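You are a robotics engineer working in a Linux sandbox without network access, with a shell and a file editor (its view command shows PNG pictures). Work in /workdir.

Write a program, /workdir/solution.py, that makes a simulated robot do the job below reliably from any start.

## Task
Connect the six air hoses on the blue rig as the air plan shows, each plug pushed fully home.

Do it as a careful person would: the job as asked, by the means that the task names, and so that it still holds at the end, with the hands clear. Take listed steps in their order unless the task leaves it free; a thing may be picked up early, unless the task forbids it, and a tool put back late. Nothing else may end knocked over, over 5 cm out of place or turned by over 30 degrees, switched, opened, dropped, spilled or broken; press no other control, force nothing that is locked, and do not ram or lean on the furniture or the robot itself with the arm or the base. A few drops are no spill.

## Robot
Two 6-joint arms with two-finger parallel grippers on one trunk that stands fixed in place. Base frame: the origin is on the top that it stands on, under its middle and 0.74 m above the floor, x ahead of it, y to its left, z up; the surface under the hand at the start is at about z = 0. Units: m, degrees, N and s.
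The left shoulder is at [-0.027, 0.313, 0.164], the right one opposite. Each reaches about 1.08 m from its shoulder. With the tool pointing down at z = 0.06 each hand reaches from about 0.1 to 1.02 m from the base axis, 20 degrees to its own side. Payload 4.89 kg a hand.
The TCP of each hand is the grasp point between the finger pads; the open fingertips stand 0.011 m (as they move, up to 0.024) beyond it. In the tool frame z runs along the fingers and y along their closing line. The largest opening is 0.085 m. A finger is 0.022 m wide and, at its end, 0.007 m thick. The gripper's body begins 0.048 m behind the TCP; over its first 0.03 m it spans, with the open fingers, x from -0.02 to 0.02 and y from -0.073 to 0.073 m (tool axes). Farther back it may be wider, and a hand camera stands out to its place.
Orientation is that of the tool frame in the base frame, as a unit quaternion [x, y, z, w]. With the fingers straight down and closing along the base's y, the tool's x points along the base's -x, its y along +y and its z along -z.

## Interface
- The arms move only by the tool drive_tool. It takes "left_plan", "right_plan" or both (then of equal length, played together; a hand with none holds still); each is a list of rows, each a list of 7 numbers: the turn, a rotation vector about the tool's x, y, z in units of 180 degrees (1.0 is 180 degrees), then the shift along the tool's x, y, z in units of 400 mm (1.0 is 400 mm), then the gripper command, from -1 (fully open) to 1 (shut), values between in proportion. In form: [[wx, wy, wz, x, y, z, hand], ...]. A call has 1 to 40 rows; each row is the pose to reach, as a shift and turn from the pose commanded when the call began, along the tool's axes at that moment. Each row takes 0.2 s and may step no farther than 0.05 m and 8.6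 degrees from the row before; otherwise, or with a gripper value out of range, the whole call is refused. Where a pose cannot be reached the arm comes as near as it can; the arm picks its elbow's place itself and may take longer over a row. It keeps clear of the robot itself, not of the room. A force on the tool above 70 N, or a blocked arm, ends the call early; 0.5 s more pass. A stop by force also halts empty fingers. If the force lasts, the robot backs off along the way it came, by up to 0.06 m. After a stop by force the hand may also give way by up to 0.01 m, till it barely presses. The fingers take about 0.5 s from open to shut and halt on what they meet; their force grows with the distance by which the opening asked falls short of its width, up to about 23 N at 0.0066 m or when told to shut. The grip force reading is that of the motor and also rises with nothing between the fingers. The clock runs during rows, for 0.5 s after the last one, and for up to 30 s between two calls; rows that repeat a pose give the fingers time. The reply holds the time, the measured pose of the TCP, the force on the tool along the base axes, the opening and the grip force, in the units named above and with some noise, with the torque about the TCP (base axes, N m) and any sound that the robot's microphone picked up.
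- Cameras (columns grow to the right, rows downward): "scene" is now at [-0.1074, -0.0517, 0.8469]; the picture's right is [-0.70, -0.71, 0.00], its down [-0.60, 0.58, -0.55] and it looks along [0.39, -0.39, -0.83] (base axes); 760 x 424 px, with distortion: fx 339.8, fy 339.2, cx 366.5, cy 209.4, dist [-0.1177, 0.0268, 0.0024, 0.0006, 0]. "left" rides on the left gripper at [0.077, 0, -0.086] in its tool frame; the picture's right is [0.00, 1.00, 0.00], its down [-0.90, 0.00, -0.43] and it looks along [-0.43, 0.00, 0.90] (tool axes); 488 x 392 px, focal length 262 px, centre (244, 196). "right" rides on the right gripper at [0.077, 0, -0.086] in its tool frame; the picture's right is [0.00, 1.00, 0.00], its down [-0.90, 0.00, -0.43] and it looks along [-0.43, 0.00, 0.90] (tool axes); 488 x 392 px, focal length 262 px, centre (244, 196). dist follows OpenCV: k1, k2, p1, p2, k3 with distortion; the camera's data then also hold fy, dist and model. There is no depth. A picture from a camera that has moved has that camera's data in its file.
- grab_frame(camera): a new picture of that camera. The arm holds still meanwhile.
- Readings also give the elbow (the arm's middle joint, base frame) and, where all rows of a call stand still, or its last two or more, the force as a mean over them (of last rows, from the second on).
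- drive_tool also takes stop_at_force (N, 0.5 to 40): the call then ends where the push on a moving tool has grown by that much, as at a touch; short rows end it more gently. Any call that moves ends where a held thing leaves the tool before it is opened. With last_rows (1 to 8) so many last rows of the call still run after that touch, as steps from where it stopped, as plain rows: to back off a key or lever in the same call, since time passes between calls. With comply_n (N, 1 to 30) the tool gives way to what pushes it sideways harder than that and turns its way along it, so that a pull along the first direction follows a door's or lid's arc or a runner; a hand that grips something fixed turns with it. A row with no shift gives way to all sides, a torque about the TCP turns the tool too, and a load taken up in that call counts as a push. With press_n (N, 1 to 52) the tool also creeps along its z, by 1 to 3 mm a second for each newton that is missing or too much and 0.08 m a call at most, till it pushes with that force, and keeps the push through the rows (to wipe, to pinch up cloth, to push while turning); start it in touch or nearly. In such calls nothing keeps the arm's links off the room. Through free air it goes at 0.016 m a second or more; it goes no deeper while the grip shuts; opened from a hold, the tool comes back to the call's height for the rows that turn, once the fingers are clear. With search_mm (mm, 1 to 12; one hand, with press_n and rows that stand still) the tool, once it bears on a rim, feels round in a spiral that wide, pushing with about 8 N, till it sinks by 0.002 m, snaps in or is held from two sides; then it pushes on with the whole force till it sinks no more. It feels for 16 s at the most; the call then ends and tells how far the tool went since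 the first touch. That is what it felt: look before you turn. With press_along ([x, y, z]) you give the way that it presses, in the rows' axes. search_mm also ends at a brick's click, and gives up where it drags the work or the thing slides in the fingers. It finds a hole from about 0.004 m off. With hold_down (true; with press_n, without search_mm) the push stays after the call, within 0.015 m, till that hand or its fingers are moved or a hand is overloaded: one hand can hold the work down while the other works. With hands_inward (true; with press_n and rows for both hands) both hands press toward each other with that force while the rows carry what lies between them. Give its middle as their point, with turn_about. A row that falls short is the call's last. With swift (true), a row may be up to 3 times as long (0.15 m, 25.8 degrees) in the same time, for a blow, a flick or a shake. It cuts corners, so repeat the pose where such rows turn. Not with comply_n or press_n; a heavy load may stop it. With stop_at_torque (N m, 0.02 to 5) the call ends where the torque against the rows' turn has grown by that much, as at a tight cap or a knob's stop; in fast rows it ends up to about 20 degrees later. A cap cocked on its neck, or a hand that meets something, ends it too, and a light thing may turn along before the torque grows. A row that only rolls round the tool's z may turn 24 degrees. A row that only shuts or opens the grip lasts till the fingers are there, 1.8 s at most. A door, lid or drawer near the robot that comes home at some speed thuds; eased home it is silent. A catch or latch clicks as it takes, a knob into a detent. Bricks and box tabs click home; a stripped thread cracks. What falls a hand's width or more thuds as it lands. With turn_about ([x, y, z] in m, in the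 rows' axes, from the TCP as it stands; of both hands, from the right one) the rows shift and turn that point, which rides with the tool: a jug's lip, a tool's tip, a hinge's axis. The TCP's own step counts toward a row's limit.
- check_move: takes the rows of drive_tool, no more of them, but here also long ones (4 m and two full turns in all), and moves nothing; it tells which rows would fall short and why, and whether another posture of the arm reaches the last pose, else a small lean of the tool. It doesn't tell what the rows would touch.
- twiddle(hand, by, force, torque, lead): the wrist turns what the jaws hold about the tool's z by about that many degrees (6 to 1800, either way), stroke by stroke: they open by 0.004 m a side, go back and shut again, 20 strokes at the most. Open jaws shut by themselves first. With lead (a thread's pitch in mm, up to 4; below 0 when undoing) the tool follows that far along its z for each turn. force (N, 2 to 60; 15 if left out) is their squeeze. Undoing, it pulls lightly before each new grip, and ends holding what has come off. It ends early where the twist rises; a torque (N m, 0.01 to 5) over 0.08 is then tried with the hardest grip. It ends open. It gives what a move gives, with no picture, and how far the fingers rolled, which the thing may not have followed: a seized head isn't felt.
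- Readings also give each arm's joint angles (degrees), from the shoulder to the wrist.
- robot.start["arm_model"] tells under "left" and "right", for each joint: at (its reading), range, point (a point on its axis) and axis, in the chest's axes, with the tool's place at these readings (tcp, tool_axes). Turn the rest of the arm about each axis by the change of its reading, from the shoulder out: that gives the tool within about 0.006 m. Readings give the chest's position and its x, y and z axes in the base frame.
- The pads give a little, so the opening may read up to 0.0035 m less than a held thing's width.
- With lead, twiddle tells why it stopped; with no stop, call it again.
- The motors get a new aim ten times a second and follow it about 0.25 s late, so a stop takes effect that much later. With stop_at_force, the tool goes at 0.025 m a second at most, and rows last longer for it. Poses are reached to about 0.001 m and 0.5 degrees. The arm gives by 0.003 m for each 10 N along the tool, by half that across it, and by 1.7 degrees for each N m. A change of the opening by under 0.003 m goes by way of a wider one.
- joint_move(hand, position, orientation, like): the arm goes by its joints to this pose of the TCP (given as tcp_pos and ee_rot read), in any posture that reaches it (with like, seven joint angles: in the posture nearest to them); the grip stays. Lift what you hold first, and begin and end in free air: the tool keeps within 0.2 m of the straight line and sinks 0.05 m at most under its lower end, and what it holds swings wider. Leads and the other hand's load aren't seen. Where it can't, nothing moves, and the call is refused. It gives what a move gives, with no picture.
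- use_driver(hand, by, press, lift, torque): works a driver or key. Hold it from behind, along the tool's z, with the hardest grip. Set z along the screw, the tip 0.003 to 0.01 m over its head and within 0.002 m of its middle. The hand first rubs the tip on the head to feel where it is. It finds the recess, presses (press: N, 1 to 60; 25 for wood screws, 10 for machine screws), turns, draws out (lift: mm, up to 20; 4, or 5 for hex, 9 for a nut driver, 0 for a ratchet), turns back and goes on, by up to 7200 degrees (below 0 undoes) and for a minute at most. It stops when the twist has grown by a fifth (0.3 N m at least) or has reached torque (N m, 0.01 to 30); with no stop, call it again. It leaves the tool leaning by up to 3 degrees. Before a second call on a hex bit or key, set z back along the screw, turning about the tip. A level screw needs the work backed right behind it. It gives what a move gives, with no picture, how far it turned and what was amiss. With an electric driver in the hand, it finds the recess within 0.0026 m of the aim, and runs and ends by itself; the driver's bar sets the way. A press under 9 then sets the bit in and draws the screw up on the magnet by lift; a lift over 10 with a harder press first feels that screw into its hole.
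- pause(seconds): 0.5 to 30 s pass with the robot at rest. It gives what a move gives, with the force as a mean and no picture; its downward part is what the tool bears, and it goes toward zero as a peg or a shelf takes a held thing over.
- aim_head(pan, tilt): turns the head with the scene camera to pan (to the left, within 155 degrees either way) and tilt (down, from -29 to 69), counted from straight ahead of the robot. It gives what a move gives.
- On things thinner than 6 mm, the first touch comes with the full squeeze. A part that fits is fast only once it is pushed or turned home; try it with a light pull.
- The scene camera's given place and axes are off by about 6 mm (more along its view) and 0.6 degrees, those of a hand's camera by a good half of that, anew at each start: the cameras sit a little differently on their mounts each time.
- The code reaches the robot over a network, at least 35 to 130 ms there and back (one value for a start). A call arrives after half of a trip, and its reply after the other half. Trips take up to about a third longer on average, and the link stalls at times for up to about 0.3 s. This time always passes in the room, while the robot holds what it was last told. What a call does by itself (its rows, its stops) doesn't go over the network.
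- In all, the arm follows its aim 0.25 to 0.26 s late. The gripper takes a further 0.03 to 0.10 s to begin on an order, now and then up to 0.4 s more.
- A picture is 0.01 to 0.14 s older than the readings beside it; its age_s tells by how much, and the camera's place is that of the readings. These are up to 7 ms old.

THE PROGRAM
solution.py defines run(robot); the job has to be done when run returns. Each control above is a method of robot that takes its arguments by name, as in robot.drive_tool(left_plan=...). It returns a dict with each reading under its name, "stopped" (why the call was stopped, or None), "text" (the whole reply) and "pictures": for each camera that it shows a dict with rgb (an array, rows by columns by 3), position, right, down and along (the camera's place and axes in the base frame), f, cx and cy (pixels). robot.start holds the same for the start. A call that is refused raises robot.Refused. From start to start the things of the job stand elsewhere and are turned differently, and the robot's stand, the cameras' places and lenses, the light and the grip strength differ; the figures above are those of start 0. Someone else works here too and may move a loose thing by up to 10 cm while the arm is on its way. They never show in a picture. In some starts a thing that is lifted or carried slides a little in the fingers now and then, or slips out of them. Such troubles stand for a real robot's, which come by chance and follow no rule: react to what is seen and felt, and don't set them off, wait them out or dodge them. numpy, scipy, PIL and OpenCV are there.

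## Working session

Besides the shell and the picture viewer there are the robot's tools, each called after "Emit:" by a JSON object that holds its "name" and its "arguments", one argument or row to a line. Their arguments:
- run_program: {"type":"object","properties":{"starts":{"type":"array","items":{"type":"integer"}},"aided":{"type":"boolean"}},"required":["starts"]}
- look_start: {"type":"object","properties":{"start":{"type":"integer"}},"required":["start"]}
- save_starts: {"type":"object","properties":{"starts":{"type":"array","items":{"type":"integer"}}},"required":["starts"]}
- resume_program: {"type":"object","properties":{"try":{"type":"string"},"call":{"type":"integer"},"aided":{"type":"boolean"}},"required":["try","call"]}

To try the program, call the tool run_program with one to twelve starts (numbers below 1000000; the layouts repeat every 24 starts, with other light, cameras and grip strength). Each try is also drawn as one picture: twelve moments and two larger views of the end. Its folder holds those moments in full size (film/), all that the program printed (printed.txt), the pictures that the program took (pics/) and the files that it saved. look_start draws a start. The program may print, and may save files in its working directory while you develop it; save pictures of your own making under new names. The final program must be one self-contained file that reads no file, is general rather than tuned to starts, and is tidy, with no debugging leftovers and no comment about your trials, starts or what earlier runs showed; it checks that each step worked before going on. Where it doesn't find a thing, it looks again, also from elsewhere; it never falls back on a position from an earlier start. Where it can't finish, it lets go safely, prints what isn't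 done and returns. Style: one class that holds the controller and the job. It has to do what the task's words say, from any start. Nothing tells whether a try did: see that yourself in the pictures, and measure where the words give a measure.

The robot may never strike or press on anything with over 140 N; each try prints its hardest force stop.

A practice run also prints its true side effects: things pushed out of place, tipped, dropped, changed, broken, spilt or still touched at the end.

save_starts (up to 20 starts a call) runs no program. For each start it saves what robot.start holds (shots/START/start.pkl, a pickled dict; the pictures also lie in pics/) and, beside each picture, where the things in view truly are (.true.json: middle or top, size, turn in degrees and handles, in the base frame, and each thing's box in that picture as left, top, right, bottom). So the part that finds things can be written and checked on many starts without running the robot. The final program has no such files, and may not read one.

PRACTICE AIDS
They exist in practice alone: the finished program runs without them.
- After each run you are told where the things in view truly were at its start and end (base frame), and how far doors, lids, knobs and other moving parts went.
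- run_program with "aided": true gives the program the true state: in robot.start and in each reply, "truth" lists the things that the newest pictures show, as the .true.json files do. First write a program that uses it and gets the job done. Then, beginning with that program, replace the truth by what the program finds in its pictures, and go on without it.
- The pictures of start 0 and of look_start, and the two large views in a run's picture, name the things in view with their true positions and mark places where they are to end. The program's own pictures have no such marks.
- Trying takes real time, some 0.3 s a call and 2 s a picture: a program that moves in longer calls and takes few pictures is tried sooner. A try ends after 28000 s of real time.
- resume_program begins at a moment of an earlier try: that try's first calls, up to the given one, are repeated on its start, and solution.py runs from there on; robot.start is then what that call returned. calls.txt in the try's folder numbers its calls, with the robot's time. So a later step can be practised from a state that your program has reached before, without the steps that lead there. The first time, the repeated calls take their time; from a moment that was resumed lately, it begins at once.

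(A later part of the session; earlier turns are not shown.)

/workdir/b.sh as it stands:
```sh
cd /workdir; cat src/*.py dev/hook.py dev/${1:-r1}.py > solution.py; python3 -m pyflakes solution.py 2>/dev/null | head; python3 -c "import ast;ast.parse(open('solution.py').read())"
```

```bash
cd /workdir && sed -n 1,260p src/e_job.py
```

```text
    # ------------------------------------------------------------------ finding the hoses

    def use(self, hand, gap):
        """Gives this hand the room to work, unless the other one holds a plug."""
        if OTHER[hand] not in self.held:
            self.park(OTHER[hand])
        self.working, self.gap[hand] = hand, gap

    def survey(self, side):
        """Pictures that cover the table on one side of the rig."""
        x, y = np.mgrid[-0.36:0.18:0.03, -0.015:0.53:0.03]
        spots = self.rig + np.stack([x, side * y, 0 * x + SLEEVE[2]], -1).reshape(-1, 3)
        spots = spots[np.min([self.off_rig(spots * LEVEL), self.off_card(spots), off_spheres(spots, self.feet())], 0) > 0.01]
        near, seen, tried = distances(spots, spots) < 0.16, np.zeros(len(spots)), np.zeros(len(spots))
        views = []
        for _ in range(5):
            need = np.interp(seen, (0, 1, 1.6), (1, 0.25, 0)) * 0.5 ** tried
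            patch = near[np.argmax(near @ need)]
            if need[patch].sum() < 6:
                break
            targets = spots[patch & (need >= np.median(need[patch]))]
            reach = {hand: np.linalg.norm(self.body(hand)[0, :2] - targets.mean(0)[:2]) for hand in self.rig_fit}
            for hand in sorted(reach, key=lambda hand: abs(reach[hand] - 0.4) + 0.15 * (hand != self.working)):
                self.use(hand, FULL_GAP)
                view = self.look_at(hand, targets, (0.38, 0.46), (55, 70, 88), lambda back, _: -2 * back[:, 2], 0.05)
                if view is not None:
                    views.append(view)
                    seen += visible(view, spots) * ramp(np.linalg.norm(spots - view.pos, axis=1), 0.7, 0.55)
                    break
            tried += patch
        return views

    def views_round(self, hand, targets, ranges, elevations, count):
        """Pictures of a wide place from several sides."""
        self.use(hand, FULL_GAP)
        views = []

        def cost(back, _):
            return sum(2 * ramp(back @ unit(view.pos - targets.mean(0)), 0.7, 1) for view in views) - back[:, 2]

        for _ in range(count):
            view = self.look_at(hand, targets, ranges, elevations, cost, 0.04)
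            views += [view] * (view is not None)
        return views

    def find_hose(self, colour, views, centre, size):
        """Finds a hose that lies loose, with its plugs and its line, and says whether it did."""
        plugs = self.find_plugs(colour, views, centre * LEVEL + SLEEVE[2] * UP, (*size, 0), True)
        if not plugs or plugs[0].score < 0.6:
            raised = self.find_plugs(colour, views, centre * LEVEL + 0.055 * UP, (*np.minimum(size, 0.22), 0.045), False)
            plugs = raised if raised and raised[0].score > max([0.5] + [plug.score for plug in plugs]) else plugs
        if not plugs or plugs[0].score < 0.4:
            self.lying.pop(colour, None)
            return False
        plugs = plugs[:1] + [plug for plug in plugs[1:] if np.linalg.norm(plug.middle - plugs[0].middle) < 0.25][:1]
        line = self.trace(plugs[0], plugs[1] if plugs[1:] and plugs[1].score > 0.5 else None, views)
        ways = unit(np.gradient(line, axis=0))
        seen = self.hose_evidence(colour, views, line, ways)
        sure = np.minimum(maximum_filter1d(seen, 3, origin=1), maximum_filter1d(seen, 3, origin=-1)) > 0.45
        sure &= distances(line, np.array([plug.shoulder + CONE[0] * plug.along for plug in plugs])).min(-1) > 0.009
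        outline = [point + way * shift for point, way in zip(line[sure], ways[sure]) for shift in (-0.003, 0, 0.003)]
        outline = np.array(outline + [plug.shoulder + t * plug.along for plug in plugs if plug.score > 0.5 or plug is plugs[0]
                                      for t in np.r_[-0.021:-0.002:0.003, 0.004:0.03:0.003]])
        self.lying[colour] = SimpleNamespace(plugs=plugs, line=line, ways=ways, seen=minimum_filter1d(seen, 3),
                                             outline=outline, under=[])
        return True

    def note_crossings(self, colour, views):
        """Records which hoses hide a bit of this one, in the pictures that look at that bit from most nearly above."""
        hose = self.lying[colour]
        weights = np.array([visible(view, hose.outline) * unit(view.pos - hose.outline)[:, 2] ** 8 for view in views])

        def share(name):
            like = [sample(self.tint(view, name), project(view, hose.outline)) for view in views]
            return (weights * like).sum(0) / (weights.sum(0) + 0.02)

        hose.under = [name for name, other in self.lying.items() if name != colour and np.any(
            (share(name) - share(colour) > 0.7) & (distances(hose.outline, other.outline).min(-1) < 0.025))]

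    def find_hoses(self):
        """Surveys the table and the rig and finds all hoses that still lie there."""
        first, second = (1, -1) if self.working == "left" else (-1, 1)
        self.overview = self.survey(first) + self.survey(second)
        self.overview += self.views_round(self.working, np.array([self.port(name) for name in PORTS]), (0.36, 0.44), (60, 85), 2)
        for colour in PLAN:
            if colour not in self.seated.values():
                self.find_hose(colour, self.overview, self.rig + (-0.04, 0.04, 0), (0.36, 0.57))
        for colour in self.lying:
            self.note_crossings(colour, self.overview)

    def close_views(self, hand, targets, preferred, elevations, views, count=2):
        """Adds pictures of a place, each from well apart of the others, till there are so many."""
        def cost(back, _):
            return preferred(back) + sum(3 * ramp(np.abs(back @ unit(view.pos - targets.mean(0))), 0.65, 0.95)
                                         for view in views)

        for _ in range(count - len(views)):
            view = self.look_at(hand, targets, (0.2, 0.25, 0.32), elevations, cost, room=0.02)
            views = views + [view] * (view is not None)
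        if not views:
            raise Failed("no place to look from")
        return views

    def sight_lying(self, colour):
        """Picks the hand for a hose on the table and takes a close look with it."""
        if colour not in self.lying:
            self.find_hoses()
        if colour not in self.lying:
            raise Failed("the %s hose was not found" % colour)
        hose, option = self.lying[colour], self.choose_pick(HANDS, colour, self.overview)
        hand, aim = (option.hand, option.plug) if option else (self.working, hose.plugs[0])
        targets = np.vstack([aim.middle] + [plug.middle for plug in hose.plugs] + [hose.outline[::len(hose.outline) // 3]])
        self.use(hand, FULL_GAP)
        views = self.close_views(hand, targets, lambda back: 1.5 * np.abs(back @ aim.along) - back[:, 2], (45, 60, 75, 88), [])
        if not self.find_hose(colour, views, hose.plugs[0].middle, (0.15, 0.15)):
            raise Failed("the %s hose is not where it was" % colour)
        self.note_crossings(colour, views)
        return hand, views

    def pinned(self, plug, views):
        """Whether two pictures from well apart both show the plug."""
        backs = np.reshape([unit(view.pos - plug.middle) for view in views
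                            if self.plug_scores(plug.colour, [view], plug.shoulder, plug.along) > 0.5], (-1, 3))
        return np.abs(backs @ backs.T).min(initial=1) < 0.9

    def sight_plug(self, hand, colour):
        """Measures the pose of a hose's free or offered plug, from close by. Returns the pictures, or None if it isn't there."""
        guess, views = self.loose[colour], []
        self.use(hand, GRASP_GAP)
        for count in (2, 3, 4, 5):
            targets = guess.shoulder + np.outer([0, -0.015, -0.03], guess.along)
            views = self.close_views(hand, targets, lambda back: 1.5 * (back @ guess.along) ** 2, (5, 20, 32, 45, 60, 80), views, count)
            plugs = self.find_plugs(colour, views, guess.middle, np.full(3, max(guess.doubt, 0.03)), False, 4)
            for plug in plugs:
                if self.pinned(plug, views):
                    self.note_loose(plug)
                    return views
            if plugs and plugs[0].score > 0.45:
                guess = plug_at(colour, plugs[0].shoulder, plugs[0].along, doubt=max(guess.doubt * 0.7, 0.03))
            elif count > 2:
                break
        return None

    def sight_loose(self, colour):
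        """Picks the hand for the free end of a hose whose other plug is home and takes a close look with it."""
        if colour not in self.loose:
            self.search_loose(colour)
        option = self.choose_pick(HANDS, colour, [])
        hand = option.hand if option else self.working
        views = self.sight_plug(hand, colour)
        if views is None:
            self.mistaken.append(self.loose.pop(colour).middle)
            raise Failed("the free %s plug was not where it was expected" % colour)
        return hand, views

    def search_loose(self, colour):
        """Looks for the free plug of a half connected hose everywhere within the hose's reach."""
        base = self.home(colour)[0][0] * LEVEL
        hand = min(self.rig_fit, key=lambda hand: np.linalg.norm(self.body(hand)[0, :3] - base) + 0.1 * self.rng.random())
        views = self.views_round(hand, base + 0.14 * heading(np.arange(0, 360, 30)) + 0.02 * UP, (0.4, 0.46), (50, 65, 85), 4)
        plugs = []
        for height, size, lying in ((0.07, (0.1, 0.1, 0.063), False), (0.07, (0.31, 0.31, 0.063), False), (0.007, (0.31, 0.31, 0), True)):
            plugs += self.find_plugs(colour, views, base + height * UP, size, lying, 5) if views else []
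        if not plugs:
            raise Failed("the free %s plug was not found" % colour)
        plug = max(plugs, key=lambda plug: plug.score - 0.25 * sum(np.linalg.norm(plug.middle - place) < 0.02 for place in self.mistaken))
        self.note_loose(plug_at(colour, plug.shoulder, plug.along, doubt=0.04))

    def note_loose(self, plug):
        """Records where the plug is that is to be taken next, and the hose that leads to it."""
        self.loose[plug.colour], self.hoses[plug.colour] = plug, self.hose_to(plug)

    def note_held(self):
        """Records where the hose in the hands is."""
        hold = list(self.held.values())[-1]
        colour = hold.plug.colour
        if len(self.held) == 1:
            self.note_loose(self.offered(hold, self.joints(hold.hand)))
        else:
            shoulder, axes = self.held_pose(hold, self.joints(hold.hand))
            self.loose.pop(colour, None)
            self.hoses[colour] = self.hose_to(plug_at(colour, shoulder, axes[:, 2]))

    # ------------------------------------------------------------------ handling a plug

    def sight_again(self, option, views):
        """The pose of what is to be gripped, from one more picture taken just before it."""
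        plug, view = option.plug, self.look(option.hand)
        if plug.tail < HOSE_LENGTH:
            shifts = np.arange(-0.008, 0.0081, 0.001)[:, None] * option.frame[:, 1]
            points = plug.shoulder + shifts[:, None] - np.outer([0.039, 0.047, 0.055], plug.along)
            scores = self.hose_evidence(plug.colour, [view], points, plug.along).mean(-1)
            shoulder, along, score = plug.shoulder + shifts[scores.argmax()], plug.along, scores.max()
        else:
            prior = self.lying_prior(plug.middle[2] < 0.01)
            shoulder, along = self.fit_plug(plug.colour, views + [view], plug.shoulder, plug.along, prior)
            score = sample(self.tint(view, plug.colour), project(view, shoulder - np.outer([0.005, 0.012, 0.019], along))).max()
            shoulder, along = laid_flat(shoulder, along, 0.0015)
        if score < 0.25 and visible(view, plug.middle) > 0.9:
            raise Failed("the %s hose is no longer there" % plug.colour)
        return shoulder, along

    def take(self, option, views):
        """Goes in to grip, and records how the thing sits in the fingers."""
        hand, rot = option.hand, option.frame @ option.axes
        self.use(hand, GRASP_GAP)
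        try:
            self.go(hand, inverse(hand, option.plug.shoulder + option.frame @ option.at - LEAD_IN * rot[:, 2], rot), room=0.02)
            shoulder, along = self.sight_again(option, views)
            axes = frame(along, option.frame[:, 0])
            goal, rot = shoulder + axes @ option.at, axes @ option.axes
            self.line(hand, goal - 0.03 * rot[:, 2], rot, hold=0, stop_at_force=8)
            if not self.line(hand, goal, step=0.005, hold=2, stop_at_force=8):
                self.line(hand, self.aim[hand][0] - 0.001 * rot[:, 2])
            p, rot = self.pose(hand)
            if np.linalg.norm(p - goal) < 0.004:
                self.line(hand, gap=0.0, hold=1)
            if not self.holds(option):
                self.let_go(hand)
                raise Failed("the %s hose was missed" % option.plug.colour)
        except Failed:
            self.missed.append(option)
            raise
        flat = [1, 0, 1]
        option.at, option.axes = (p - shoulder) @ axes * flat, frame(rot[:, 2] @ axes * flat, rot[:, 0] @ axes * flat)
        self.held[hand] = option

    def holds(self, hold):
        """Whether the fingers have what they were meant to take."""
        excess = self.state[hold.hand + "_finger_gap"] - WIDTHS[hold.part]
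        return self.gap[hold.hand] == 0 and -0.0035 < excess < 0.0015

    def let_go(self, hand):
        """Opens the fingers a little and draws them back along themselves."""
        self.held.pop(hand, None)
        self.line(hand, gap=GRASP_GAP - 0.002, hold=1)
        p, rot = self.aim[hand] = self.pose(hand)
        way = p - np.arange(0.005, LEAD_IN + 0.001, 0.01)[:, None] * rot[:, 2]
        free = self.clearance(hand, inverse(hand, way, rot[None])) > -0.006
        self.line(hand, way[max(np.argmin(np.append(free, False)) - 1, 0)], step=0.02, hold=0, stop_at_force=10)

    def check_holds(self):
        """Notes which hands have lost their plug."""
        for hand, hold in list(self.held.items()):
            gap, colour = self.state[hand + "_finger_gap"], hold.plug.colour
            if gap < 0.002:
                self.let_go(hand)
                self.forget(colour)
                raise Failed("the %s hose slipped from the %s hand" % (colour, hand))
            if not self.holds(hold):
                hold.ready = False

    def forget(self, colour):
        """Records that a plug has left a hand and has gone where it would."""
        self.loose.pop(colour, None)
        if self.held:
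            self.note_held()
        elif not self.home(colour):
            self.hoses.pop(colour, None)
```

```bash
cd /workdir && sed -n 260,470p src/e_job.py; cat dev/hook.py dev/r1.py dev/m1.py dev/d.py lg.sh sm.sh
```

```text
            self.hoses.pop(colour, None)

    def haul(self, steps, speed=0.6):
        """Moves the hands that hold a hose through these steps."""
        whole = self.follow(steps, speed, list(self.held.values())[0].plug.colour)
        self.check_holds()
        self.note_held()
        if not whole:
            raise Failed("the hose was held up on the way")

    def carry(self, entries):
        """Takes the hose to the first of these goals that can be reached, and returns that entry."""
        entry, steps, twist = self.plan_carry(entries)
        self.haul(steps)
        self.twist = twist
        return entry

    def lift(self, hold):
        steps = self.lifting(hold, self.joints(hold.hand))
        if steps is not None and len(steps) > 1:
            self.haul({hold.hand: steps}, 0.4)

    def snapped(self):
        return "snap" in str(self.state.get("heard"))

    def push_home(self, hold, port):
        """Feels the held plug into its port and presses it till it snaps in. Says whether it did."""
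        hand, home = hold.hand, self.port(port, hold.hand)
        axes = frame(-UP, self.aim[hand][1] @ hold.axes[0])
        seated, rot = home + axes @ hold.at, axes @ hold.axes
        for shift in (0, 0.006, -0.006, 0.012, -0.012):
            self.line(hand, seated + (STEM[1] + 0.005) * UP + shift * axes[:, 0], rot, step=0.01, hold=2, stop_at_force=6)
            self.check_holds()
            self.line(hand, hold=0, press_n=18, search_mm=6, press_along=(self.aim[hand][1].T @ -UP).tolist())
            for loosen in (False, True):
                height = self.pose(hand)[0][2] - seated[2]
                if self.snapped() or height > 0.021:
                    break
                self.check_holds()
                if loosen:
                    self.line(hand, gap=WIDTHS["sleeve"] + 0.004, hold=1)
                    self.line(hand, gap=0.0, hold=1)
                self.line(hand, self.aim[hand][0] - (max(height, 0) + 0.012) * UP, step=0.002, stop_at_force=18)
            if self.snapped():
                return True
            self.check_holds()
            self.line(hand, self.aim[hand][0] + (STEM[1] + 0.006 - height) * UP, step=0.005, stop_at_force=12)
        self.line(hand, seated + DESCENT[0] * UP, step=0.01, stop_at_force=10)
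        return False

    def set_down(self):
        """Lowers whatever the hands hold as far as they can go, and lets it go."""
        for hand, hold in list(self.held.items()):
            p, rot = self.aim[hand]
            way = p - np.arange(0, 0.8, 0.01)[:, None] * UP
            q = inverse(hand, way, rot[None])
            free = (self.clearance(hand, q) > -0.002) & (np.abs(np.gradient(q, axis=0)).max(-1) < 0.2)
            self.line(hand, way[max(np.argmin(np.append(free, False)) - 1, 0)], step=0.01, stop_at_force=4)
            self.let_go(hand)
            self.forget(hold.plug.colour)

    # ------------------------------------------------------------------ the job

    def pick_up(self, colour):
        """Takes a hose from the table, or its free end from wherever that has come to rest."""
        hand, views = (self.sight_loose if self.home(colour) else self.sight_lying)(colour)
        if colour != self.next_hose():
            return
        option = self.choose_pick([hand], colour, views)
        if option is None:
            raise Failed("no way to take the %s hose" % colour)
        self.take(option, views)
        self.fitter, self.twist = option.fitter, 0.0
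        self.lying.pop(colour, None)

    def pass_on(self, hold):
        """One hand offers a plug and the other takes it."""
        colour, taker = hold.plug.colour, OTHER[hold.hand]
        self.carry(self.meetings(hold))
        views = self.sight_plug(taker, colour)
        self.check_holds()
        if views is None:
            raise Failed("the offered %s plug was not seen" % colour)
        options = self.catches(taker, self.loose[colour], self.joints(hold.hand), self.twist)
        if not options:
            raise Failed("no way to take the offered %s plug" % colour)
        self.take(options[0], views)
        if self.home(colour):
            self.let_go(hold.hand)
        else:
            self.twist = 0.0
        self.note_held()

    def fit(self, hold):
        """Pushes a plug home, while the other hand holds the other end if that isn't home yet."""
        colour, hold.ready = hold.plug.colour, False
        if self.home(colour):
            costs, goals = self.finishes(hold, self.joints(hold.hand), self.twist)
            entries = [(costs[k], {hold.hand: goals[k]}, *self.free_ports(colour)) for k in np.argsort(costs) if np.isfinite(costs[k])]
        else:
            entries = self.pairings()
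        port = self.carry(entries)[2]
        if not self.push_home(hold, port):
            raise Failed("the %s plug did not go in" % colour)
        self.seated[port] = colour
        self.let_go(hold.hand)
        if self.held:
            self.note_held()
        else:
            self.loose.pop(colour)
            self.hoses[colour] = hose_curve(self.port(port), -UP, self.port(twin_port(port)), -UP)

    def work_on(self, colour):
        """Does the next step with a hose."""
        holds = sorted(self.held.values(), key=lambda hold: (hold.ready, hold.hand != self.fitter))
        if not holds:
            return self.pick_up(colour)
        hold = holds[0]
        if len(holds) == 1:
            self.lift(hold)
            self.use(hold.hand, 0.0)
        if hold.ready and hold.hand == self.fitter and len(holds) == len(self.free_ports(colour)):
            self.fit(hold)
        elif len(holds) == 1:
            self.pass_on(hold)
        else:
            self.carry(self.partings(hold))
            self.let_go(hold.hand)
            self.note_held()

    def next_hose(self):
        """The hose to work on: first one that is begun, then one on the rig, and none that another lies over."""
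        def rank(colour):
            hose = self.lying.get(colour)
            covered = hose is not None and any(name in self.lying for name in hose.under)
            on_rig = hose is not None and (self.ground(hose.outline) > PLATE[4]).sum() > 5
            return self.failures[colour] // 5 + covered - 0.5 * on_rig - 2 * len(self.home(colour))

        for hold in self.held.values():
            return hold.plug.colour
        return min((colour for colour in PLAN if not self.connected(colour) and self.failures[colour] < 20), key=rank, default=None)

    def prepare(self):
        self.find_rig()
        self.choose_parking()
        for hand in HANDS[::-1]:
            self.use(hand, FULL_GAP)
            self.calibrate(hand)
        if not self.rig_fit:
            raise Failed("the ports were not found")
        self.find_hoses()

    def connect_all(self):
        for _ in range(200):
            colour = self.next_hose()
            if colour is None:
                return
            try:
                self.work_on(colour)
            except (Failed, self.robot.Refused) as trouble:
                print("%s; trying again" % trouble)
                self.failures[colour] += 1
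                if self.failures[colour] % 5 == 0:
                    self.set_down()

    def inspect(self):
        """Looks the plugs over; one that stands too high or has left its port counts as not connected any more."""
        hand, rises = self.working, np.arange(0.001, 0.032, 0.002)
        views = self.views_round(hand, np.array([self.port(name) for name in PORTS]), (0.3, 0.37), (35, 50), 3)
        empty = [name for view in views for name in self.spot_ports(view, 0.003)]
        for name, colour in list(self.seated.items()):
            shoulders = self.port(name, hand) + rises[:, None] * UP
            scores = self.plug_scores(colour, views, shoulders, 0 * shoulders - UP)
            if scores[:2].max() < (0.25 if name in empty else scores.max() - 0.3):
                print("the %s plug is not home in port %s" % (colour, name))
                del self.seated[name]
                self.loose.pop(colour, None)
                self.hoses.pop(colour, None)
                if self.home(colour):
                    self.note_loose(plug_at(colour, shoulders[scores.argmax()], -UP))

    def run(self):
        try:
            self.prepare()
            for _ in range(3):
                self.connect_all()
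                self.inspect()
                if self.next_hose() is None:
                    break
        except (Failed, self.robot.Refused) as trouble:
            print("giving up: %s" % trouble)
        self.set_down()
        for hand in self.parking:
            try:
                self.park(hand)
            except (Failed, self.robot.Refused) as trouble:
                print("the %s arm is not parked: %s" % (hand, trouble))
        left = [colour for colour in PLAN if not self.connected(colour)]
        print("not connected: " + ", ".join(left) if left else "all six hoses are connected")


def run(robot):
    HoseJob(robot).run()


# ---- development only
import builtins as _b, time as _time, pickle as _pickle
_LOG = open('log.txt', 'w')
def log(*a): _b.print(*a, file=_LOG, flush=True)
np.set_printoptions(precision=4, suppress=True, linewidth=200)
class Spy:
    def __init__(s, robot):
        s.r, s.start, s.Refused, s.n, s.truth, s.t0 = robot, robot.start, robot.Refused, 0, robot.start.get('truth'), _time.time()
    def __getattr__(s, name):
        f = getattr(s.r, name)
        def call(**k):
            t = _time.time(); r = f(**k); s.n += 1
            if name == 'grab_frame': s.truth = r.get('truth')
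            elif name == 'drive_tool':
                h = 'left' if 'left_plan' in k else 'right'
                odd = [x[:60] for x in (r['stopped'], r.get('heard'), *[q for q in r if 'out of reach' in q]) if x]
                F = r.get(h + '_mean force', r[h + '_contact_force'])
                if odd or np.linalg.norm(F) > 3 or VERBOSE:
                    log('   #%d %s rows %d t %.0f F %s gap %s %s %s' % (s.n, h, len(k[h + '_plan']), r['time'], F, r[h + '_finger_gap'], {a: b for a, b in k.items() if a[-5:] != '_plan' and a != 'press_along'} or '', odd or ''))
            return r
        return call
VERBOSE = False
_drive = HoseJob.drive
def drive(s, poses, **o):
    ok = _drive(s, poses, **o); hand = next(iter(poses)); points, rots = poses[hand]
    if s.state['stopped'] and ('blocked' in s.state['stopped'] or 'passed' in s.state['stopped']):
        q = inverse(hand, *s.pose(hand)); log('BLOCK', s.state['stopped'][:200], '| q', np.degrees(q).round(1), 'tcp', s.pose(hand)[0], 'aim', points[-1], 'margins', s.margins(hand, q)[:11].round(3), 'other', np.degrees(s.joints(HANDS[hand == 'left'])).round(0))
    short = [k for k in s.state if 'out of reach' in k]
    if short:
        log('SHORT', [l for l in s.state['text'].split('\n') if 'reach' in l])
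        for h in poses: q = inverse(h, *s.pose(h)); log('  ', h, np.degrees(q).round(), s.margins(h, q)[:11].round(3))
    return ok
HoseJob.drive = drive

def _wrap(name, fmt):
    f = getattr(HoseJob, name)
    def g(s, *a, **k):
        t = _time.process_time()
        try: r = f(s, *a, **k)
        except Failed as e:
            log(' !', name, 'failed:', e); raise
        log(' ', name, '#%d' % s.robot.n, fmt(s, r, *a), '(%.0f s)' % (_time.process_time() - t)); return r
    setattr(HoseJob, name, g)
def show(o):
    return '%s %s lean%.0f f%+.0f c%.2f%s from%.0f' % (o.hand[0], o.part, np.degrees(np.arcsin(o.axes[2, 2])), np.sign(o.axes[2, 0]), o.cost, '' if o.ready else ' UNREADY', np.degrees(np.arctan2(-(o.frame @ o.axes)[1, 2], -(o.frame @ o.axes)[0, 2])) % 360)
def where(s):
    t = []
    for h, hold in s.held.items():
        p, ax = s.held_pose(hold, s.joints(h)); t.append('%s %s %s' % (h[0], p.round(3), ax[:, 2].round(2)))
    return ' '.join(t)
def tru(s, c):
    return [(np.array(t.get('middle', t.get('top'))), t.get('turn')) for t in (s.robot.truth or []) if t['name'] == c + ' hose plug']
def plugs_text(ps): return ' | '.join('%s %s %.2f' % (p.shoulder, p.along.round(2), p.score) for p in ps)
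_wrap('find_plugs', lambda s, r, c, *a: '%s: %s' % (c, plugs_text(r)))
_wrap('choose_pick', lambda s, r, h, c, v: '%s %s' % (c, r and show(r) + ' fitter ' + r.fitter))
_wrap('carry', lambda s, r, e: 'c%.2f (%d of %d) %s %s twist %.0f' % (r[0], [x is r for x in e].index(True), len(e), r[2:] or '', where(s), np.degrees(s.twist)))
_wrap('take', lambda s, r, o, v: '%s gap %s' % (show(o), s.state[o.hand + '_finger_gap']))
_wrap('push_home', lambda s, r, o, p: '%s %s %s' % (p, r, [l[-28:] for l in s.state['text'].split('\n') if 'search' in l or 'touch' in l]))
_wrap('calibrate', lambda s, r, h: '%s %d %s' % (h, len(r), s.rig_fit.get(h)))
_look = HoseJob.look
VIEWS = []
def look(s, c):
    v = _look(s, c); v.truth = s.robot.truth; v.n = s.robot.n; VIEWS.append(slim(v)); return v
HoseJob.look = look
def dump(j):
    vs = VIEWS
    _pickle.dump(dict(views=vs, rig=j.rig, fit=j.rig_fit, mount=j.mount, white=j.white), open('data.pkl', 'wb'))
def dangle(s, hand, colour, port, tag):
    s.look(hand); home = s.port(port, hand)
    log('   ', tag, 'tcp', s.pose(hand)[0] - home, [(np.array(t['centre']) - home).round(3).tolist() + [t['yaw'], t['tilt']] for t in s.robot.truth or [] if t['name'] == colour + ' hose plug'],
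        [(np.array(t['corners']) - home).round(3).tolist() for t in s.robot.truth or [] if t['name'] == colour + ' air hose'])

def true_plugs(s, colour, ref=0):
    return [(np.array(t['centre']) - ref).round(3).tolist() + [t['yaw'], t['tilt']] for t in s.robot.truth or [] if t['name'] == colour + ' hose plug']
_wrap('sight_plug', lambda s, r, h, c: '%s truth %s' % (r and [v.n for v in r], true_plugs(s, c)))
_wrap('sight_lying', lambda s, r, c: 'under %s truth %s' % (s.lying[c].under, true_plugs(s, c)))
_inspect = HoseJob.inspect
def inspect(s):
    log('== inspect #%d' % s.robot.n); save_state(s); n = len(VIEWS); seated = dict(s.seated); _inspect(s)
    log('CHECK', [k for k in seated if k not in s.seated], 'views', [v.n for v in VIEWS[n:]])
HoseJob.inspect = inspect
def print(*a): log('PRINT', *a); _b.print(*a)
_work = HoseJob.work_on
def work_on(s, c):
    log('==', c, '#%d t %.0f' % (s.robot.n, s.state['time'])); save_state(s)
    try: _work(s, c)
    except Failed as e:
        log(' !! ', e); s.dev_fails = getattr(s, 'dev_fails', 0) + 1
        if s.dev_fails >= MAX_FAILS: raise KeyboardInterrupt
        raise
HoseJob.work_on = work_on
MAX_FAILS = 5
def slim(v): return SimpleNamespace(**{**vars(v), 'maps': {}, 'range': None, 'clear': (v.clear * 255).astype(np.uint8)})
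def save_state(s):
    d = {k: v for k, v in vars(s).items() if k not in ('robot', 'state', 'overview', 'fit_tables')}
    d['overview'] = [v.n for v in s.overview]
    d['state'] = {k: v for k, v in s.state.items() if k != 'pictures'}
    _pickle.dump(d, open('state%04d.pkl' % s.robot.n, 'wb'))


def restore(j, run, start, n):
    f = '/workdir/runs/%03d_start%d/' % (run, start)
    d = _pickle.load(open(f + 'state%04d.pkl' % n, 'rb')); d.pop('state'); d.pop('dev_fails', 0); vars(j).update(d); j.robot.n = n
    want = j.overview; V = {}
    for v in _pickle.load(open(f + 'data.pkl', 'rb'))['views']:
        if v.n <= n: VIEWS.append(SimpleNamespace(**vars(v)))
        if v.n in want:
            j.place(v, j.mount[v.camera]); v.clear = v.clear.astype(np.float32) / 255; h, w = v.clear.shape
            px = np.stack(np.meshgrid(np.arange(1.5, w, 4), np.arange(1.5, h, 4)), -1)
            v.range = cv2.resize(box_range(v.pos - j.rig, rays(v, px), RIG_BOXES).astype(np.float32), (w, h)); V[v.n] = v
    j.overview = [V[i] for i in j.overview]
def find_resume(robot):
    import glob
    t = robot.start['time']; best = None
    for f in glob.glob('/workdir/runs/*/state*.pkl'):
        if int(f.split('/')[3][:3]) in RESUME_RUNS:
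            st = _pickle.load(open(f, 'rb'))['state']
            e = abs(st['time'] - t) + 100 * np.abs(np.r_[st['left_tcp_pos'], st['right_tcp_pos']] - np.r_[robot.start['left_tcp_pos'], robot.start['right_tcp_pos']]).sum()
            if best is None or e < best[0]: best = (e, f)
    a = best[1].split('/'); log('resume', best)
    return int(a[3][:3]), int(a[3].split('start')[1]), int(a[4][5:9])
def run(robot):
    import traceback
    robot = Spy(robot); j = HoseJob(robot)
    try:
        j.run()
    except (Exception, KeyboardInterrupt): log(traceback.format_exc())
    finally: dump(j)
    log('done %.0f s' % (_time.time() - robot.t0), j.seated)
exec(open('dev/d.py').read())
import traceback
class Mock:
    class Refused(Exception): pass
    def __init__(s,j): s.j=j; s.t=0
    def drive_tool(s,**k):
        j=s.j; st=dict(j.state); st.update(text='',stopped=None,heard=None)
        for h in HANDS:
            if h+'_plan' in k:
                rows=np.array(k[h+'_plan']); p,r=j.aim[h]
                d=np.linalg.norm(np.diff(np.vstack([np.zeros(3),rows[:,3:6]*0.4]),axis=0),axis=1)
                R_=Rotation.from_rotvec(np.vstack([np.zeros(3),rows[:,:3]*np.pi])); a=np.degrees((R_[:-1].inv()*R_[1:]).magnitude())
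                assert d.max()<=0.05 and a.max()<=8.6,(d.max(),a.max())
                dt=0.5+np.maximum(0.2,d/0.025*('stop_at_force' in k)).sum()
                st[h+'_tcp_pos']=p+r@rows[-1,3:6]*0.4; st[h+'_ee_rot']=Rotation.from_matrix(r@R_[-1].as_matrix()).as_quat()
                st[h+'_finger_gap']=j.gap[h] if j.gap[h]>0 else WIDTHS[j.want[h]]
        if 'press_n' in k: st['heard']='snap'; h=[x[:-5] for x in k if x.endswith('_plan')][0]; st[h+'_tcp_pos']=st[h+'_tcp_pos']-0.035*UP; dt=6
        s.t+=dt; st['time']=s.t
        return st
def show(o): return '%s %s lean%.0f f%+.0f c%.2f%s' % (o.hand[0], o.part, np.degrees(np.arcsin(o.axes[2, 2])), np.sign(o.axes[2, 0]), o.cost, '' if o.ready else ' UNREADY')
class Dry(HoseJob):
    def look(s,c): return SimpleNamespace(pos=s.aim[c][0]+s.aim[c][1]@CAMERA_AT)
    def clutter(s,o,v): return 0
    def find_hose(s,*a): return True
    def note_crossings(s,*a): pass
    def pinned(s,p,v): return True
    def find_plugs(s,colour,views,*a):
        g=s.loose[colour]
        if s.home(colour): return [plug_at(colour,g.shoulder,g.along)]
        d=heading(s.rng.uniform(0,360)); return [plug_at(colour,g.shoulder+0.05*d,unit(-UP+0.45*heading(s.rng.uniform(0,360))))]
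    def sight_again(s,o,v): return o.plug.shoulder,o.plug.along
    def take(s,o,v): s.want[o.hand]=o.part; HoseJob.take(s,o,v); s.txt+=' [%s]'%show(o)
    def carry(s,e):
        r=HoseJob.carry(s,e); s.txt+=' c%.2f(%d/%d)%s tw%.0f'%(r[0],[x is r for x in e].index(True),len(e),r[2] if r[2:] else '',np.degrees(s.twist)); return r
L=pickle.load(open('tmp/lying.pkl','rb'))
def dry(st):
    r=R(); r.start=pickle.load(open(f'shots/{st%24}/start.pkl','rb')); j=Dry(r); j.robot=Mock(j); j.want={}; vars(j).update(L[st]); j.lying=dict(j.lying)
    for h in j.lying.values(): h.plugs=[plug_at(p.colour,p.shoulder,p.along,p.score) for p in h.plugs]
    j.choose_parking(); j.working='right'
    for h in HANDS: j.aim[h]=forward(h,j.parking[h])
    print('== start',st,j.rig.round(2)); fails=0
    while j.next_hose() and fails<4:
        c=j.next_hose(); j.txt=''; t0=j.robot.t; c0=time.process_time()
        while not j.connected(c) and fails<4 and j.next_hose()==c:
            try: j.work_on(c)
            except Failed as e:
                j.txt+=' !!%s'%e; fails+=2; j.failures[c]+=1; tb=traceback.extract_tb(e.__traceback__); j.txt+=str([f.name for f in tb][2:])
                pickle.dump({k:v for k,v in vars(j).items() if k!='robot'},open('tmp/dry%d.pkl'%st,'wb'))
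        print('%-6s t%.0f cpu%.0f'%(c,j.robot.t-t0,time.process_time()-c0),j.txt,flush=True)
    return j
if __name__=='__main__':
    for st in map(int,sys.argv[1:]): dry(st)
import os; os.environ["OPENBLAS_NUM_THREADS"]="1"
import pickle,sys,time,os,glob
os.chdir('/workdir/tmp'); exec(''.join(open(f).read() for f in sorted(glob.glob('/workdir/src/*.py')))); os.chdir('/workdir')
np.set_printoptions(precision=4, suppress=True, linewidth=200)
class R: pass
def job(s):
    r=R(); r.start=pickle.load(open(f'shots/{s%24}/start.pkl','rb')); return HoseJob(r)
def fixv(j,v):
    v.clear=v.clear.astype(np.float32)/255; h,w=v.clear.shape; v.maps={}
    px=np.stack(np.meshgrid(np.arange(1.5,w,4),np.arange(1.5,h,4)),-1)
    v.range=cv2.resize(box_range(v.pos-j.rig,rays(v,px),RIG_BOXES).astype(np.float32),(w,h))
def data(s):
    f=sorted(glob.glob(f'runs/01[4-6]_start{s}/data.pkl'))[-1]; d=pickle.load(open(f,'rb')); j=job(s)
    j.rig,j.rig_fit,j.mount=d['rig'],d['fit'],d['mount']
    for v in d['views']: fixv(j,v)
    j.choose_parking()
    for h in HANDS: j.balance(h,[v for v in d['views'] if v.camera==h]); j.aim[h]=forward(h,j.parking[h])
    return j,d['views']
STARTS=[0,2,6,7,8,12,13,14,21]
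_D={}
def load(run,s,n=None):
    """job with the state saved at call n (or the last before it), and the views by call number"""
    f=f'runs/{run:03d}_start{s}'
    if f not in _D: _D[f]=pickle.load(open(f+'/data.pkl','rb'))
    d=_D[f]; j=job(s)
    st=sorted(glob.glob(f+'/state*.pkl')); st=[x for x in st if n is None or int(x[-8:-4])<=n][-1]
    vars(j).update(pickle.load(open(st,'rb')))
    V={}
    for v in d['views']:
        if v.clear.dtype==np.uint8:
            j.place(v,j.mount[v.camera]); fixv(j,v)
        V[v.n]=v
    j.overview=[V[i] for i in (sum(j.overview.values(),[]) if isinstance(j.overview,dict) else j.overview) if i in V]
    return j,V
def truth(v,name): return [t for t in v.truth or [] if t['name']==name]
def crop(v,p,r=50,z=3,marks=()):
    c=project(v,p); M=np.array([[z,0,z*(r-c[0])],[0,z,z*(r-c[1])]]); im=cv2.warpAffine(v.rgb,M,(2*r*z,2*r*z),flags=cv2.INTER_CUBIC)[...,::-1].copy()
    cl=cv2.warpAffine(v.clear,M,(2*r*z,2*r*z)); im[(cl>0.3)&(cl<0.7)]=(0,255,255)
    for m in marks:
        q=(project(v,m)@M[:,:2].T+M[:,2]).reshape(-1,2)
        for a in q: cv2.circle(im,tuple(np.round(a).astype(int).tolist()),2,(255,0,255),-1)
    cv2.putText(im,str(v.n),(5,15),0,0.5,(0,255,255),1); return im
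def sheet(ims,cols,out='tmp/m.png'):
    ims=list(ims)
    while len(ims)%cols: ims.append(ims[0]*0)
    cv2.imwrite(out,np.vstack([np.hstack(ims[i:i+cols]) for i in range(0,len(ims),cols)]))
# usage: lg.sh RUN START [from-pattern]
grep -v "press_n\|stop_at_force': 8} $\|^  File\|^    [a-z~^]\|^Traceback\|^During\|^$\|^     " /workdir/runs/$(printf %03d $1)_start$2/log.txt | cut -c1-${W:-210}
for d in /workdir/runs/$(printf %03d $1)_start*; do echo "-- $(basename $d)"; grep "^ !!\|^done\|Error\|SHORT\|MOVE\|force'\] *$\|^CHECK" $d/log.txt | cut -c1-200; done
```

```bash
cd /workdir && cat src/c_plugs.py
```

```text
    # ------------------------------------------------------------------ finding plugs

    def tint(self, view, colour):
        """How much each pixel looks like this colour, from 0 to 1."""
        if colour not in view.maps:
            rgb = cv2.GaussianBlur(view.rgb.astype(np.float32), (0, 0), 0.6) / self.white[view.camera]
            hue, saturation, value = cv2.split(cv2.cvtColor(rgb, cv2.COLOR_RGB2HSV))
            sheen = 1.5 / (value + 1) + 0.25 * ramp(np.abs(hue - TINTS["blue"][0]), 40, 20)
            if colour == "black":
                level = cv2.blur(cv2.morphologyEx(cv2.medianBlur(value, 5), cv2.MORPH_CLOSE, np.ones((35, 35))), (25, 25))
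                level = np.maximum(level, 0.6 * np.median(value[view.clear > 0.5]))
                like = ramp(value / level, 0.8, 0.5) * ramp(saturation - sheen, 0.13, 0.06)
            elif colour == "blackest":
                darkest = cv2.erode(cv2.medianBlur(value, 5), cv2.getStructuringElement(cv2.MORPH_ELLIPSE, (17, 17)))
                like = self.tint(view, "black") * ramp(value / (darkest + 3), 1.9, 1.3)
            elif colour == "steel":
                like = ramp(saturation - sheen, 0.13, 0.07)
            else:
                off = np.radians(hue - TINTS[colour][0])
                like = ramp(saturation * np.cos(off) / TINTS[colour][1], 0.3, 0.8)
                like *= ramp(saturation * np.abs(np.sin(off)), *((0.06, 0.025) if colour == "blue" else (0.16, 0.08)))
            view.maps[colour] = like.astype(np.float32)
        return view.maps[colour]

    def sleeve_votes(self, colour, views, points, blind):
        """How well a sleeve-sized blob with brass nearby shows at each point.

        A picture that doesn't see a point counts against it with the share given as blind.
        """
        votes, weights = 0, 0.05
        for view in views:
            pixels = project(view, points)
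            seen = visible(view, points)
            if seen.max() < 0.5:
                continue
            scale = view.lens[0, 0] / np.median((points[seen > 0.5] - view.pos) @ view.rot[2])
            core, wide = (cv2.GaussianBlur(self.tint(view, name) * view.clear, (0, 0), scale * size)
                          for name, size in ((colour, 0.0035), (BESIDE[colour], 0.011)))
            reach = 2 * int(scale * 0.02) + 1
            brass = cv2.dilate(cv2.GaussianBlur(self.tint(view, "brass"), (0, 0), scale * 0.002), np.ones((reach, reach)))
            weight = min(scale / 600, 1.5) ** 2
            votes = votes + weight * seen * sample((core - 0.7 * wide) * ramp(brass, -0.2, 0.5), pixels)
            weights = weights + weight * np.maximum(seen, blind)
        return votes / weights + np.zeros(len(points))

    def plug_scores(self, colour, views, shoulder, along, blind=0.0):
        """How well plugs at these poses fit the pictures, from 0 to 1."""
        sleeve = ((-0.0045, 0.0054), (0, 0.007), (0.0045, 0.0054), (-0.0105, 0), (0.0105, 0))
        spots = np.array([(t, *side) for side in sleeve for t in (-0.020, -0.012, -0.004)]
                         + [(t, 0, 0.0037) for t in (0.011, 0.018, 0.025)]
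                         + [(-0.0285, -0.0015, 0.004), (-0.0285, 0.0015, 0.004), (-0.039, 0, 0.003)])
        total, weights = 0, 0.05
        for view in views:
            across = cross(along, unit(shoulder - view.pos))
            axes = np.stack([along, unit(across), cross(along, unit(across))], -2)
            points = shoulder[..., None, :] + spots @ axes
            pixels = project(view, points)
            like = sample(self.tint(view, colour), pixels)
            rows = like[..., :9].reshape(like.shape[:-1] + (3, 3)).mean(-1)
            stray = sample(self.tint(view, BESIDE[colour]), pixels[..., 9:18, :])
            fill = 0.5 * rows.mean(-1) + 0.5 * np.minimum(rows[..., 0], rows[..., 2])
            brass = sample(self.tint(view, "brass"), pixels[..., 18:20, :]).mean(-1)
            clear = visible(view, points[..., [0, 1, 18, 15, 16, 17], :])
            steel = sample(self.tint(view, "steel"), pixels[..., 15:18, :]) * (1 - 0.7 * stray[..., 6:])
            steel = (0.5 + (steel - 0.5) * clear[..., 3:]).mean(-1)
            score = (fill * (1 - 0.6 * stray[..., :6].mean(-1)) * ramp(brass, -0.25, 0.7) * ramp(steel, -0.7, 0.6)
                     * ramp(like[..., 20], -2, 0.5))
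            seen = clear[..., :3].min(-1) * ramp(np.linalg.norm(across, axis=-1), 0, 0.7)
            weight = np.minimum(0.45 / np.linalg.norm(shoulder - view.pos, axis=-1), 1.5) ** 2
            total, weights = total + weight * seen * score, weights + weight * np.maximum(seen, blind)
        return total / weights

    @staticmethod
    def draw_plug(sight, eye, shoulder, along, blur):
        """Which share of each line of sight meets the plug's stem, sleeve, cone and first bit of hose."""
        cosine = sight @ along
        sine = np.sqrt(np.maximum(1 - cosine ** 2, 0.02))
        offset = shoulder - eye
        aside = np.abs(sight @ cross(offset, along)) / sine
        place = (cosine * (sight @ offset) - offset @ along) / sine ** 2
        shares = []
        for start, end, radius in (STEM, SLEEVE, CONE, STUB):
            cap = np.abs(cosine) * np.sqrt(np.maximum(radius ** 2 - aside ** 2, 0))
            edges = (radius - aside, (place - start) * sine + cap, (end - place) * sine + cap)
            shares.append(np.prod([0.5 + 0.5 * np.tanh(edge / blur) for edge in edges], 0))
        rest = 1.0
        for k in (3, 2, 1, 0) if offset @ along > 0 else (0, 1, 2, 3):
            shares[k], rest = shares[k] * rest, rest * (1 - shares[k])
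        return shares

    def fit_plug(self, colour, views, shoulder, along, prior):
        """Refines a plug's pose against the pictures; prior(shoulder, along) gives further errors to keep small."""
        for softness in (2.0, 0.9):
            patches = []
            for view in views:
                scale = view.lens[0, 0] / max((shoulder - view.pos) @ view.rot[2], 0.05)
                ends = np.clip(project(view, shoulder + np.outer([-0.028, 0.008], along)), -999, 999).round().astype(int)
                area = cv2.line(np.zeros(view.clear.shape, np.uint8), *map(tuple, ends.tolist()), 1, int(0.024 * scale) + 2)
                v, u = np.nonzero(area * (view.clear > 0.9) * (view.range > np.linalg.norm(shoulder - view.pos) - 0.03))
                keep = (u + v) % 2 == 0 if len(u) > 1200 else slice(None)
                u, v = u[keep], v[keep]
                if len(u) < 30:
                    continue
                sight, blur = rays(view, np.stack([u, v], -1)), softness / scale
                weight = 1 - self.draw_plug(sight, view.pos, shoulder + 0.001 * along, along, blur)[0] * (colour == "black")
                for name in [name for name in self.seated if self.seated[name] == colour]:
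                    weight *= ramp(sum(self.draw_plug(sight, view.pos, self.port(name, view.camera), -UP, 0.001)), 0.2, 0.02)
                maps = [self.tint(view, name)[v, u] for name in (colour, BESIDE[colour], "brass")]
                patches.append((view.pos, sight, blur, weight, *maps))
            base, axes = shoulder, frame(along, np.roll(along, 1) + 0.3)

            def pose(x):
                return base + x[:3] * 0.001, unit(axes @ [x[3] * 0.03, x[4] * 0.03, 1])

            def errors(x):
                out = [prior(*pose(x)), 0.02 * x]
                for eye, sight, blur, weight, like, stray, brass in patches:
                    _, sleeve, cone, stub = self.draw_plug(sight, eye, *pose(x), blur)
                    if colour == "yellow":
                        out += [weight * (sleeve + stub + cone - np.maximum(like, brass))]
                    else:
                        excess = (sleeve + stub) * (1 - like) - (1 - sleeve - stub) * stray
                        out += [weight * excess, 0.7 * weight * (cone - brass)]
                return np.concatenate(out)

            shoulder, along = pose(least_squares(errors, np.zeros(5), max_nfev=12, xtol=1e-2, ftol=1e-3).x)
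        return shoulder, along

    @staticmethod
    def lying_prior(lying):
        return lambda shoulder, along: (shoulder[2] + along[2] * np.array([0, -0.024]) - 0.007) / (0.002 if lying else 1.0)

    def find_plugs(self, colour, views, centre, size, lying, count=6):
        """The plugs of one colour that the pictures show in a box, best first."""
        step = max(0.003, np.sqrt(size[0] * size[1]) / (110 if lying else 55))
        axes = [c + np.arange(-s, s + 1e-6, step) for c, s in zip(centre, size)]
        points = np.stack(np.meshgrid(*axes), -1).reshape(-1, 3)
        seated = self.seated_plugs(views[-1].camera)
        points = points[np.minimum(np.minimum(self.off_rig(points), points[:, 2]), off_spheres(points, seated)) > 0.003]
        blind = 0.0 if lying else 0.5
        votes = self.sleeve_votes(colour, views, points, blind)
        if lying:
            ways = heading(np.arange(0, 360, 10))
        else:
            height = np.linspace(-0.998, 0.6, 350)
            ways = heading(137.508 * np.arange(350)) * np.sqrt(1 - height[:, None] ** 2) + UP * height[:, None]
        shifts = np.array([0.006, 0.009, 0.012, 0.015, 0.018])[:, None, None]
        guesses = []
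        for _ in range(3 * count):
            if votes.max() < 0.12:
                break
            middle = points[votes.argmax()]
            votes[np.linalg.norm(points - middle, axis=1) < 0.011] = 0
            shoulders, alongs = np.broadcast_arrays(middle + shifts * ways, ways)
            scores = self.plug_scores(colour, views, shoulders, alongs, blind)
            k = np.unravel_index(scores.argmax(), scores.shape)
            guesses.append((scores[k], shoulders[k], alongs[k]))

        plugs = []
        for score, shoulder, along in sorted(guesses, key=lambda guess: -guess[0])[:count]:
            if score > 0.15:
                shoulder, along = self.fit_plug(colour, views, shoulder, along, self.lying_prior(lying))
                score = float(self.plug_scores(colour, views, shoulder, along, blind))
                plugs.append(plug_at(colour, *laid_flat(shoulder, along, 0.0025), score))
        plugs.sort(key=lambda plug: -plug.score)
        return [plug for k, plug in enumerate(plugs) if plug.score > 0.3 and off_spheres(plug.middle, seated) > 0.002
                and all(np.linalg.norm(plug.middle - other.middle) > 0.011 for other in plugs[:k])]

    def hose_evidence(self, colour, views, points, ways):
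        """How well a thin line of this colour shows at these points and runs these ways, from 0 to 1."""
        total, weights = 0, 0.05
        for view in views:
            across = 0.008 * unit(cross(ways, points - view.pos))
            middle, left, right = sample(self.tint(view, colour), project(view, [points, points + across, points - across]))
            weight = visible(view, points) * np.minimum(0.45 / np.linalg.norm(points - view.pos, axis=-1), 1.2) ** 2
            total, weights = total + weight * np.sqrt(np.maximum(middle - 0.5 * (left + right), 0)), weights + weight
        return (total / weights) ** 2

    def trace(self, plug, twin, views):
        """Follows a hose through the pictures from one of its plugs, toward the other if that is known."""
        count = 39
        step = HOSE_LENGTH / count
        bends = np.array([(0, 0, 1)] + [UP + np.tan(bend) * way for bend, number in ((0.12, 4), (0.26, 8), (0.45, 12))
                                        for way in heading(np.arange(number) * 360 / number)])
        views = sorted(views, key=lambda view: -visible(view, plug.shoulder - np.outer([0, 0.08, 0.16], plug.along)).sum()
                       / np.linalg.norm(view.pos - plug.shoulder))[:3]
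        lines, ways, scores = (plug.shoulder + CONE[0] * plug.along)[None, None], -plug.along[None], np.zeros(1)
        for k in range(count):
            ways = unit(bends) @ frame(ways, UP + [1e-3, 0, 0]).transpose(0, 2, 1)
            points = lines[:, -1:] + step * ways
            points[..., 2] = np.maximum(points[..., 2], WIDTHS["hose"] / 2)
            ways = unit(points - lines[:, -1:])
            scores = scores[:, None] + self.hose_evidence(plug.colour, views, points, ways)
            scores -= (bends[:, :2] ** 2).sum(-1) + 0.12 * ramp(points[..., 2], 0.003, 0.012)
            if twin is not None:
                rest = np.linalg.norm(points - twin.shoulder - CONE[0] * twin.along, axis=-1)
                scores -= 20 * np.maximum(rest - (count - k) * step, 0)
            order = np.argsort(-scores, None)[:2500]
            cells = np.hstack([points.reshape(-1, 3)[order] // 0.003, ways.reshape(-1, 3)[order] // 0.25]) @ 31.0 ** np.arange(6)
            keep = np.unravel_index(order[np.sort(np.unique(cells, return_index=True)[1])[:400]], scores.shape)
            lines, ways, scores = np.hstack([lines[keep[0]], points[keep][:, None]]), ways[keep], scores[keep]
        return lines[0]
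```

```bash
cd /workdir && sh b.sh
```

```text
(no output)
```

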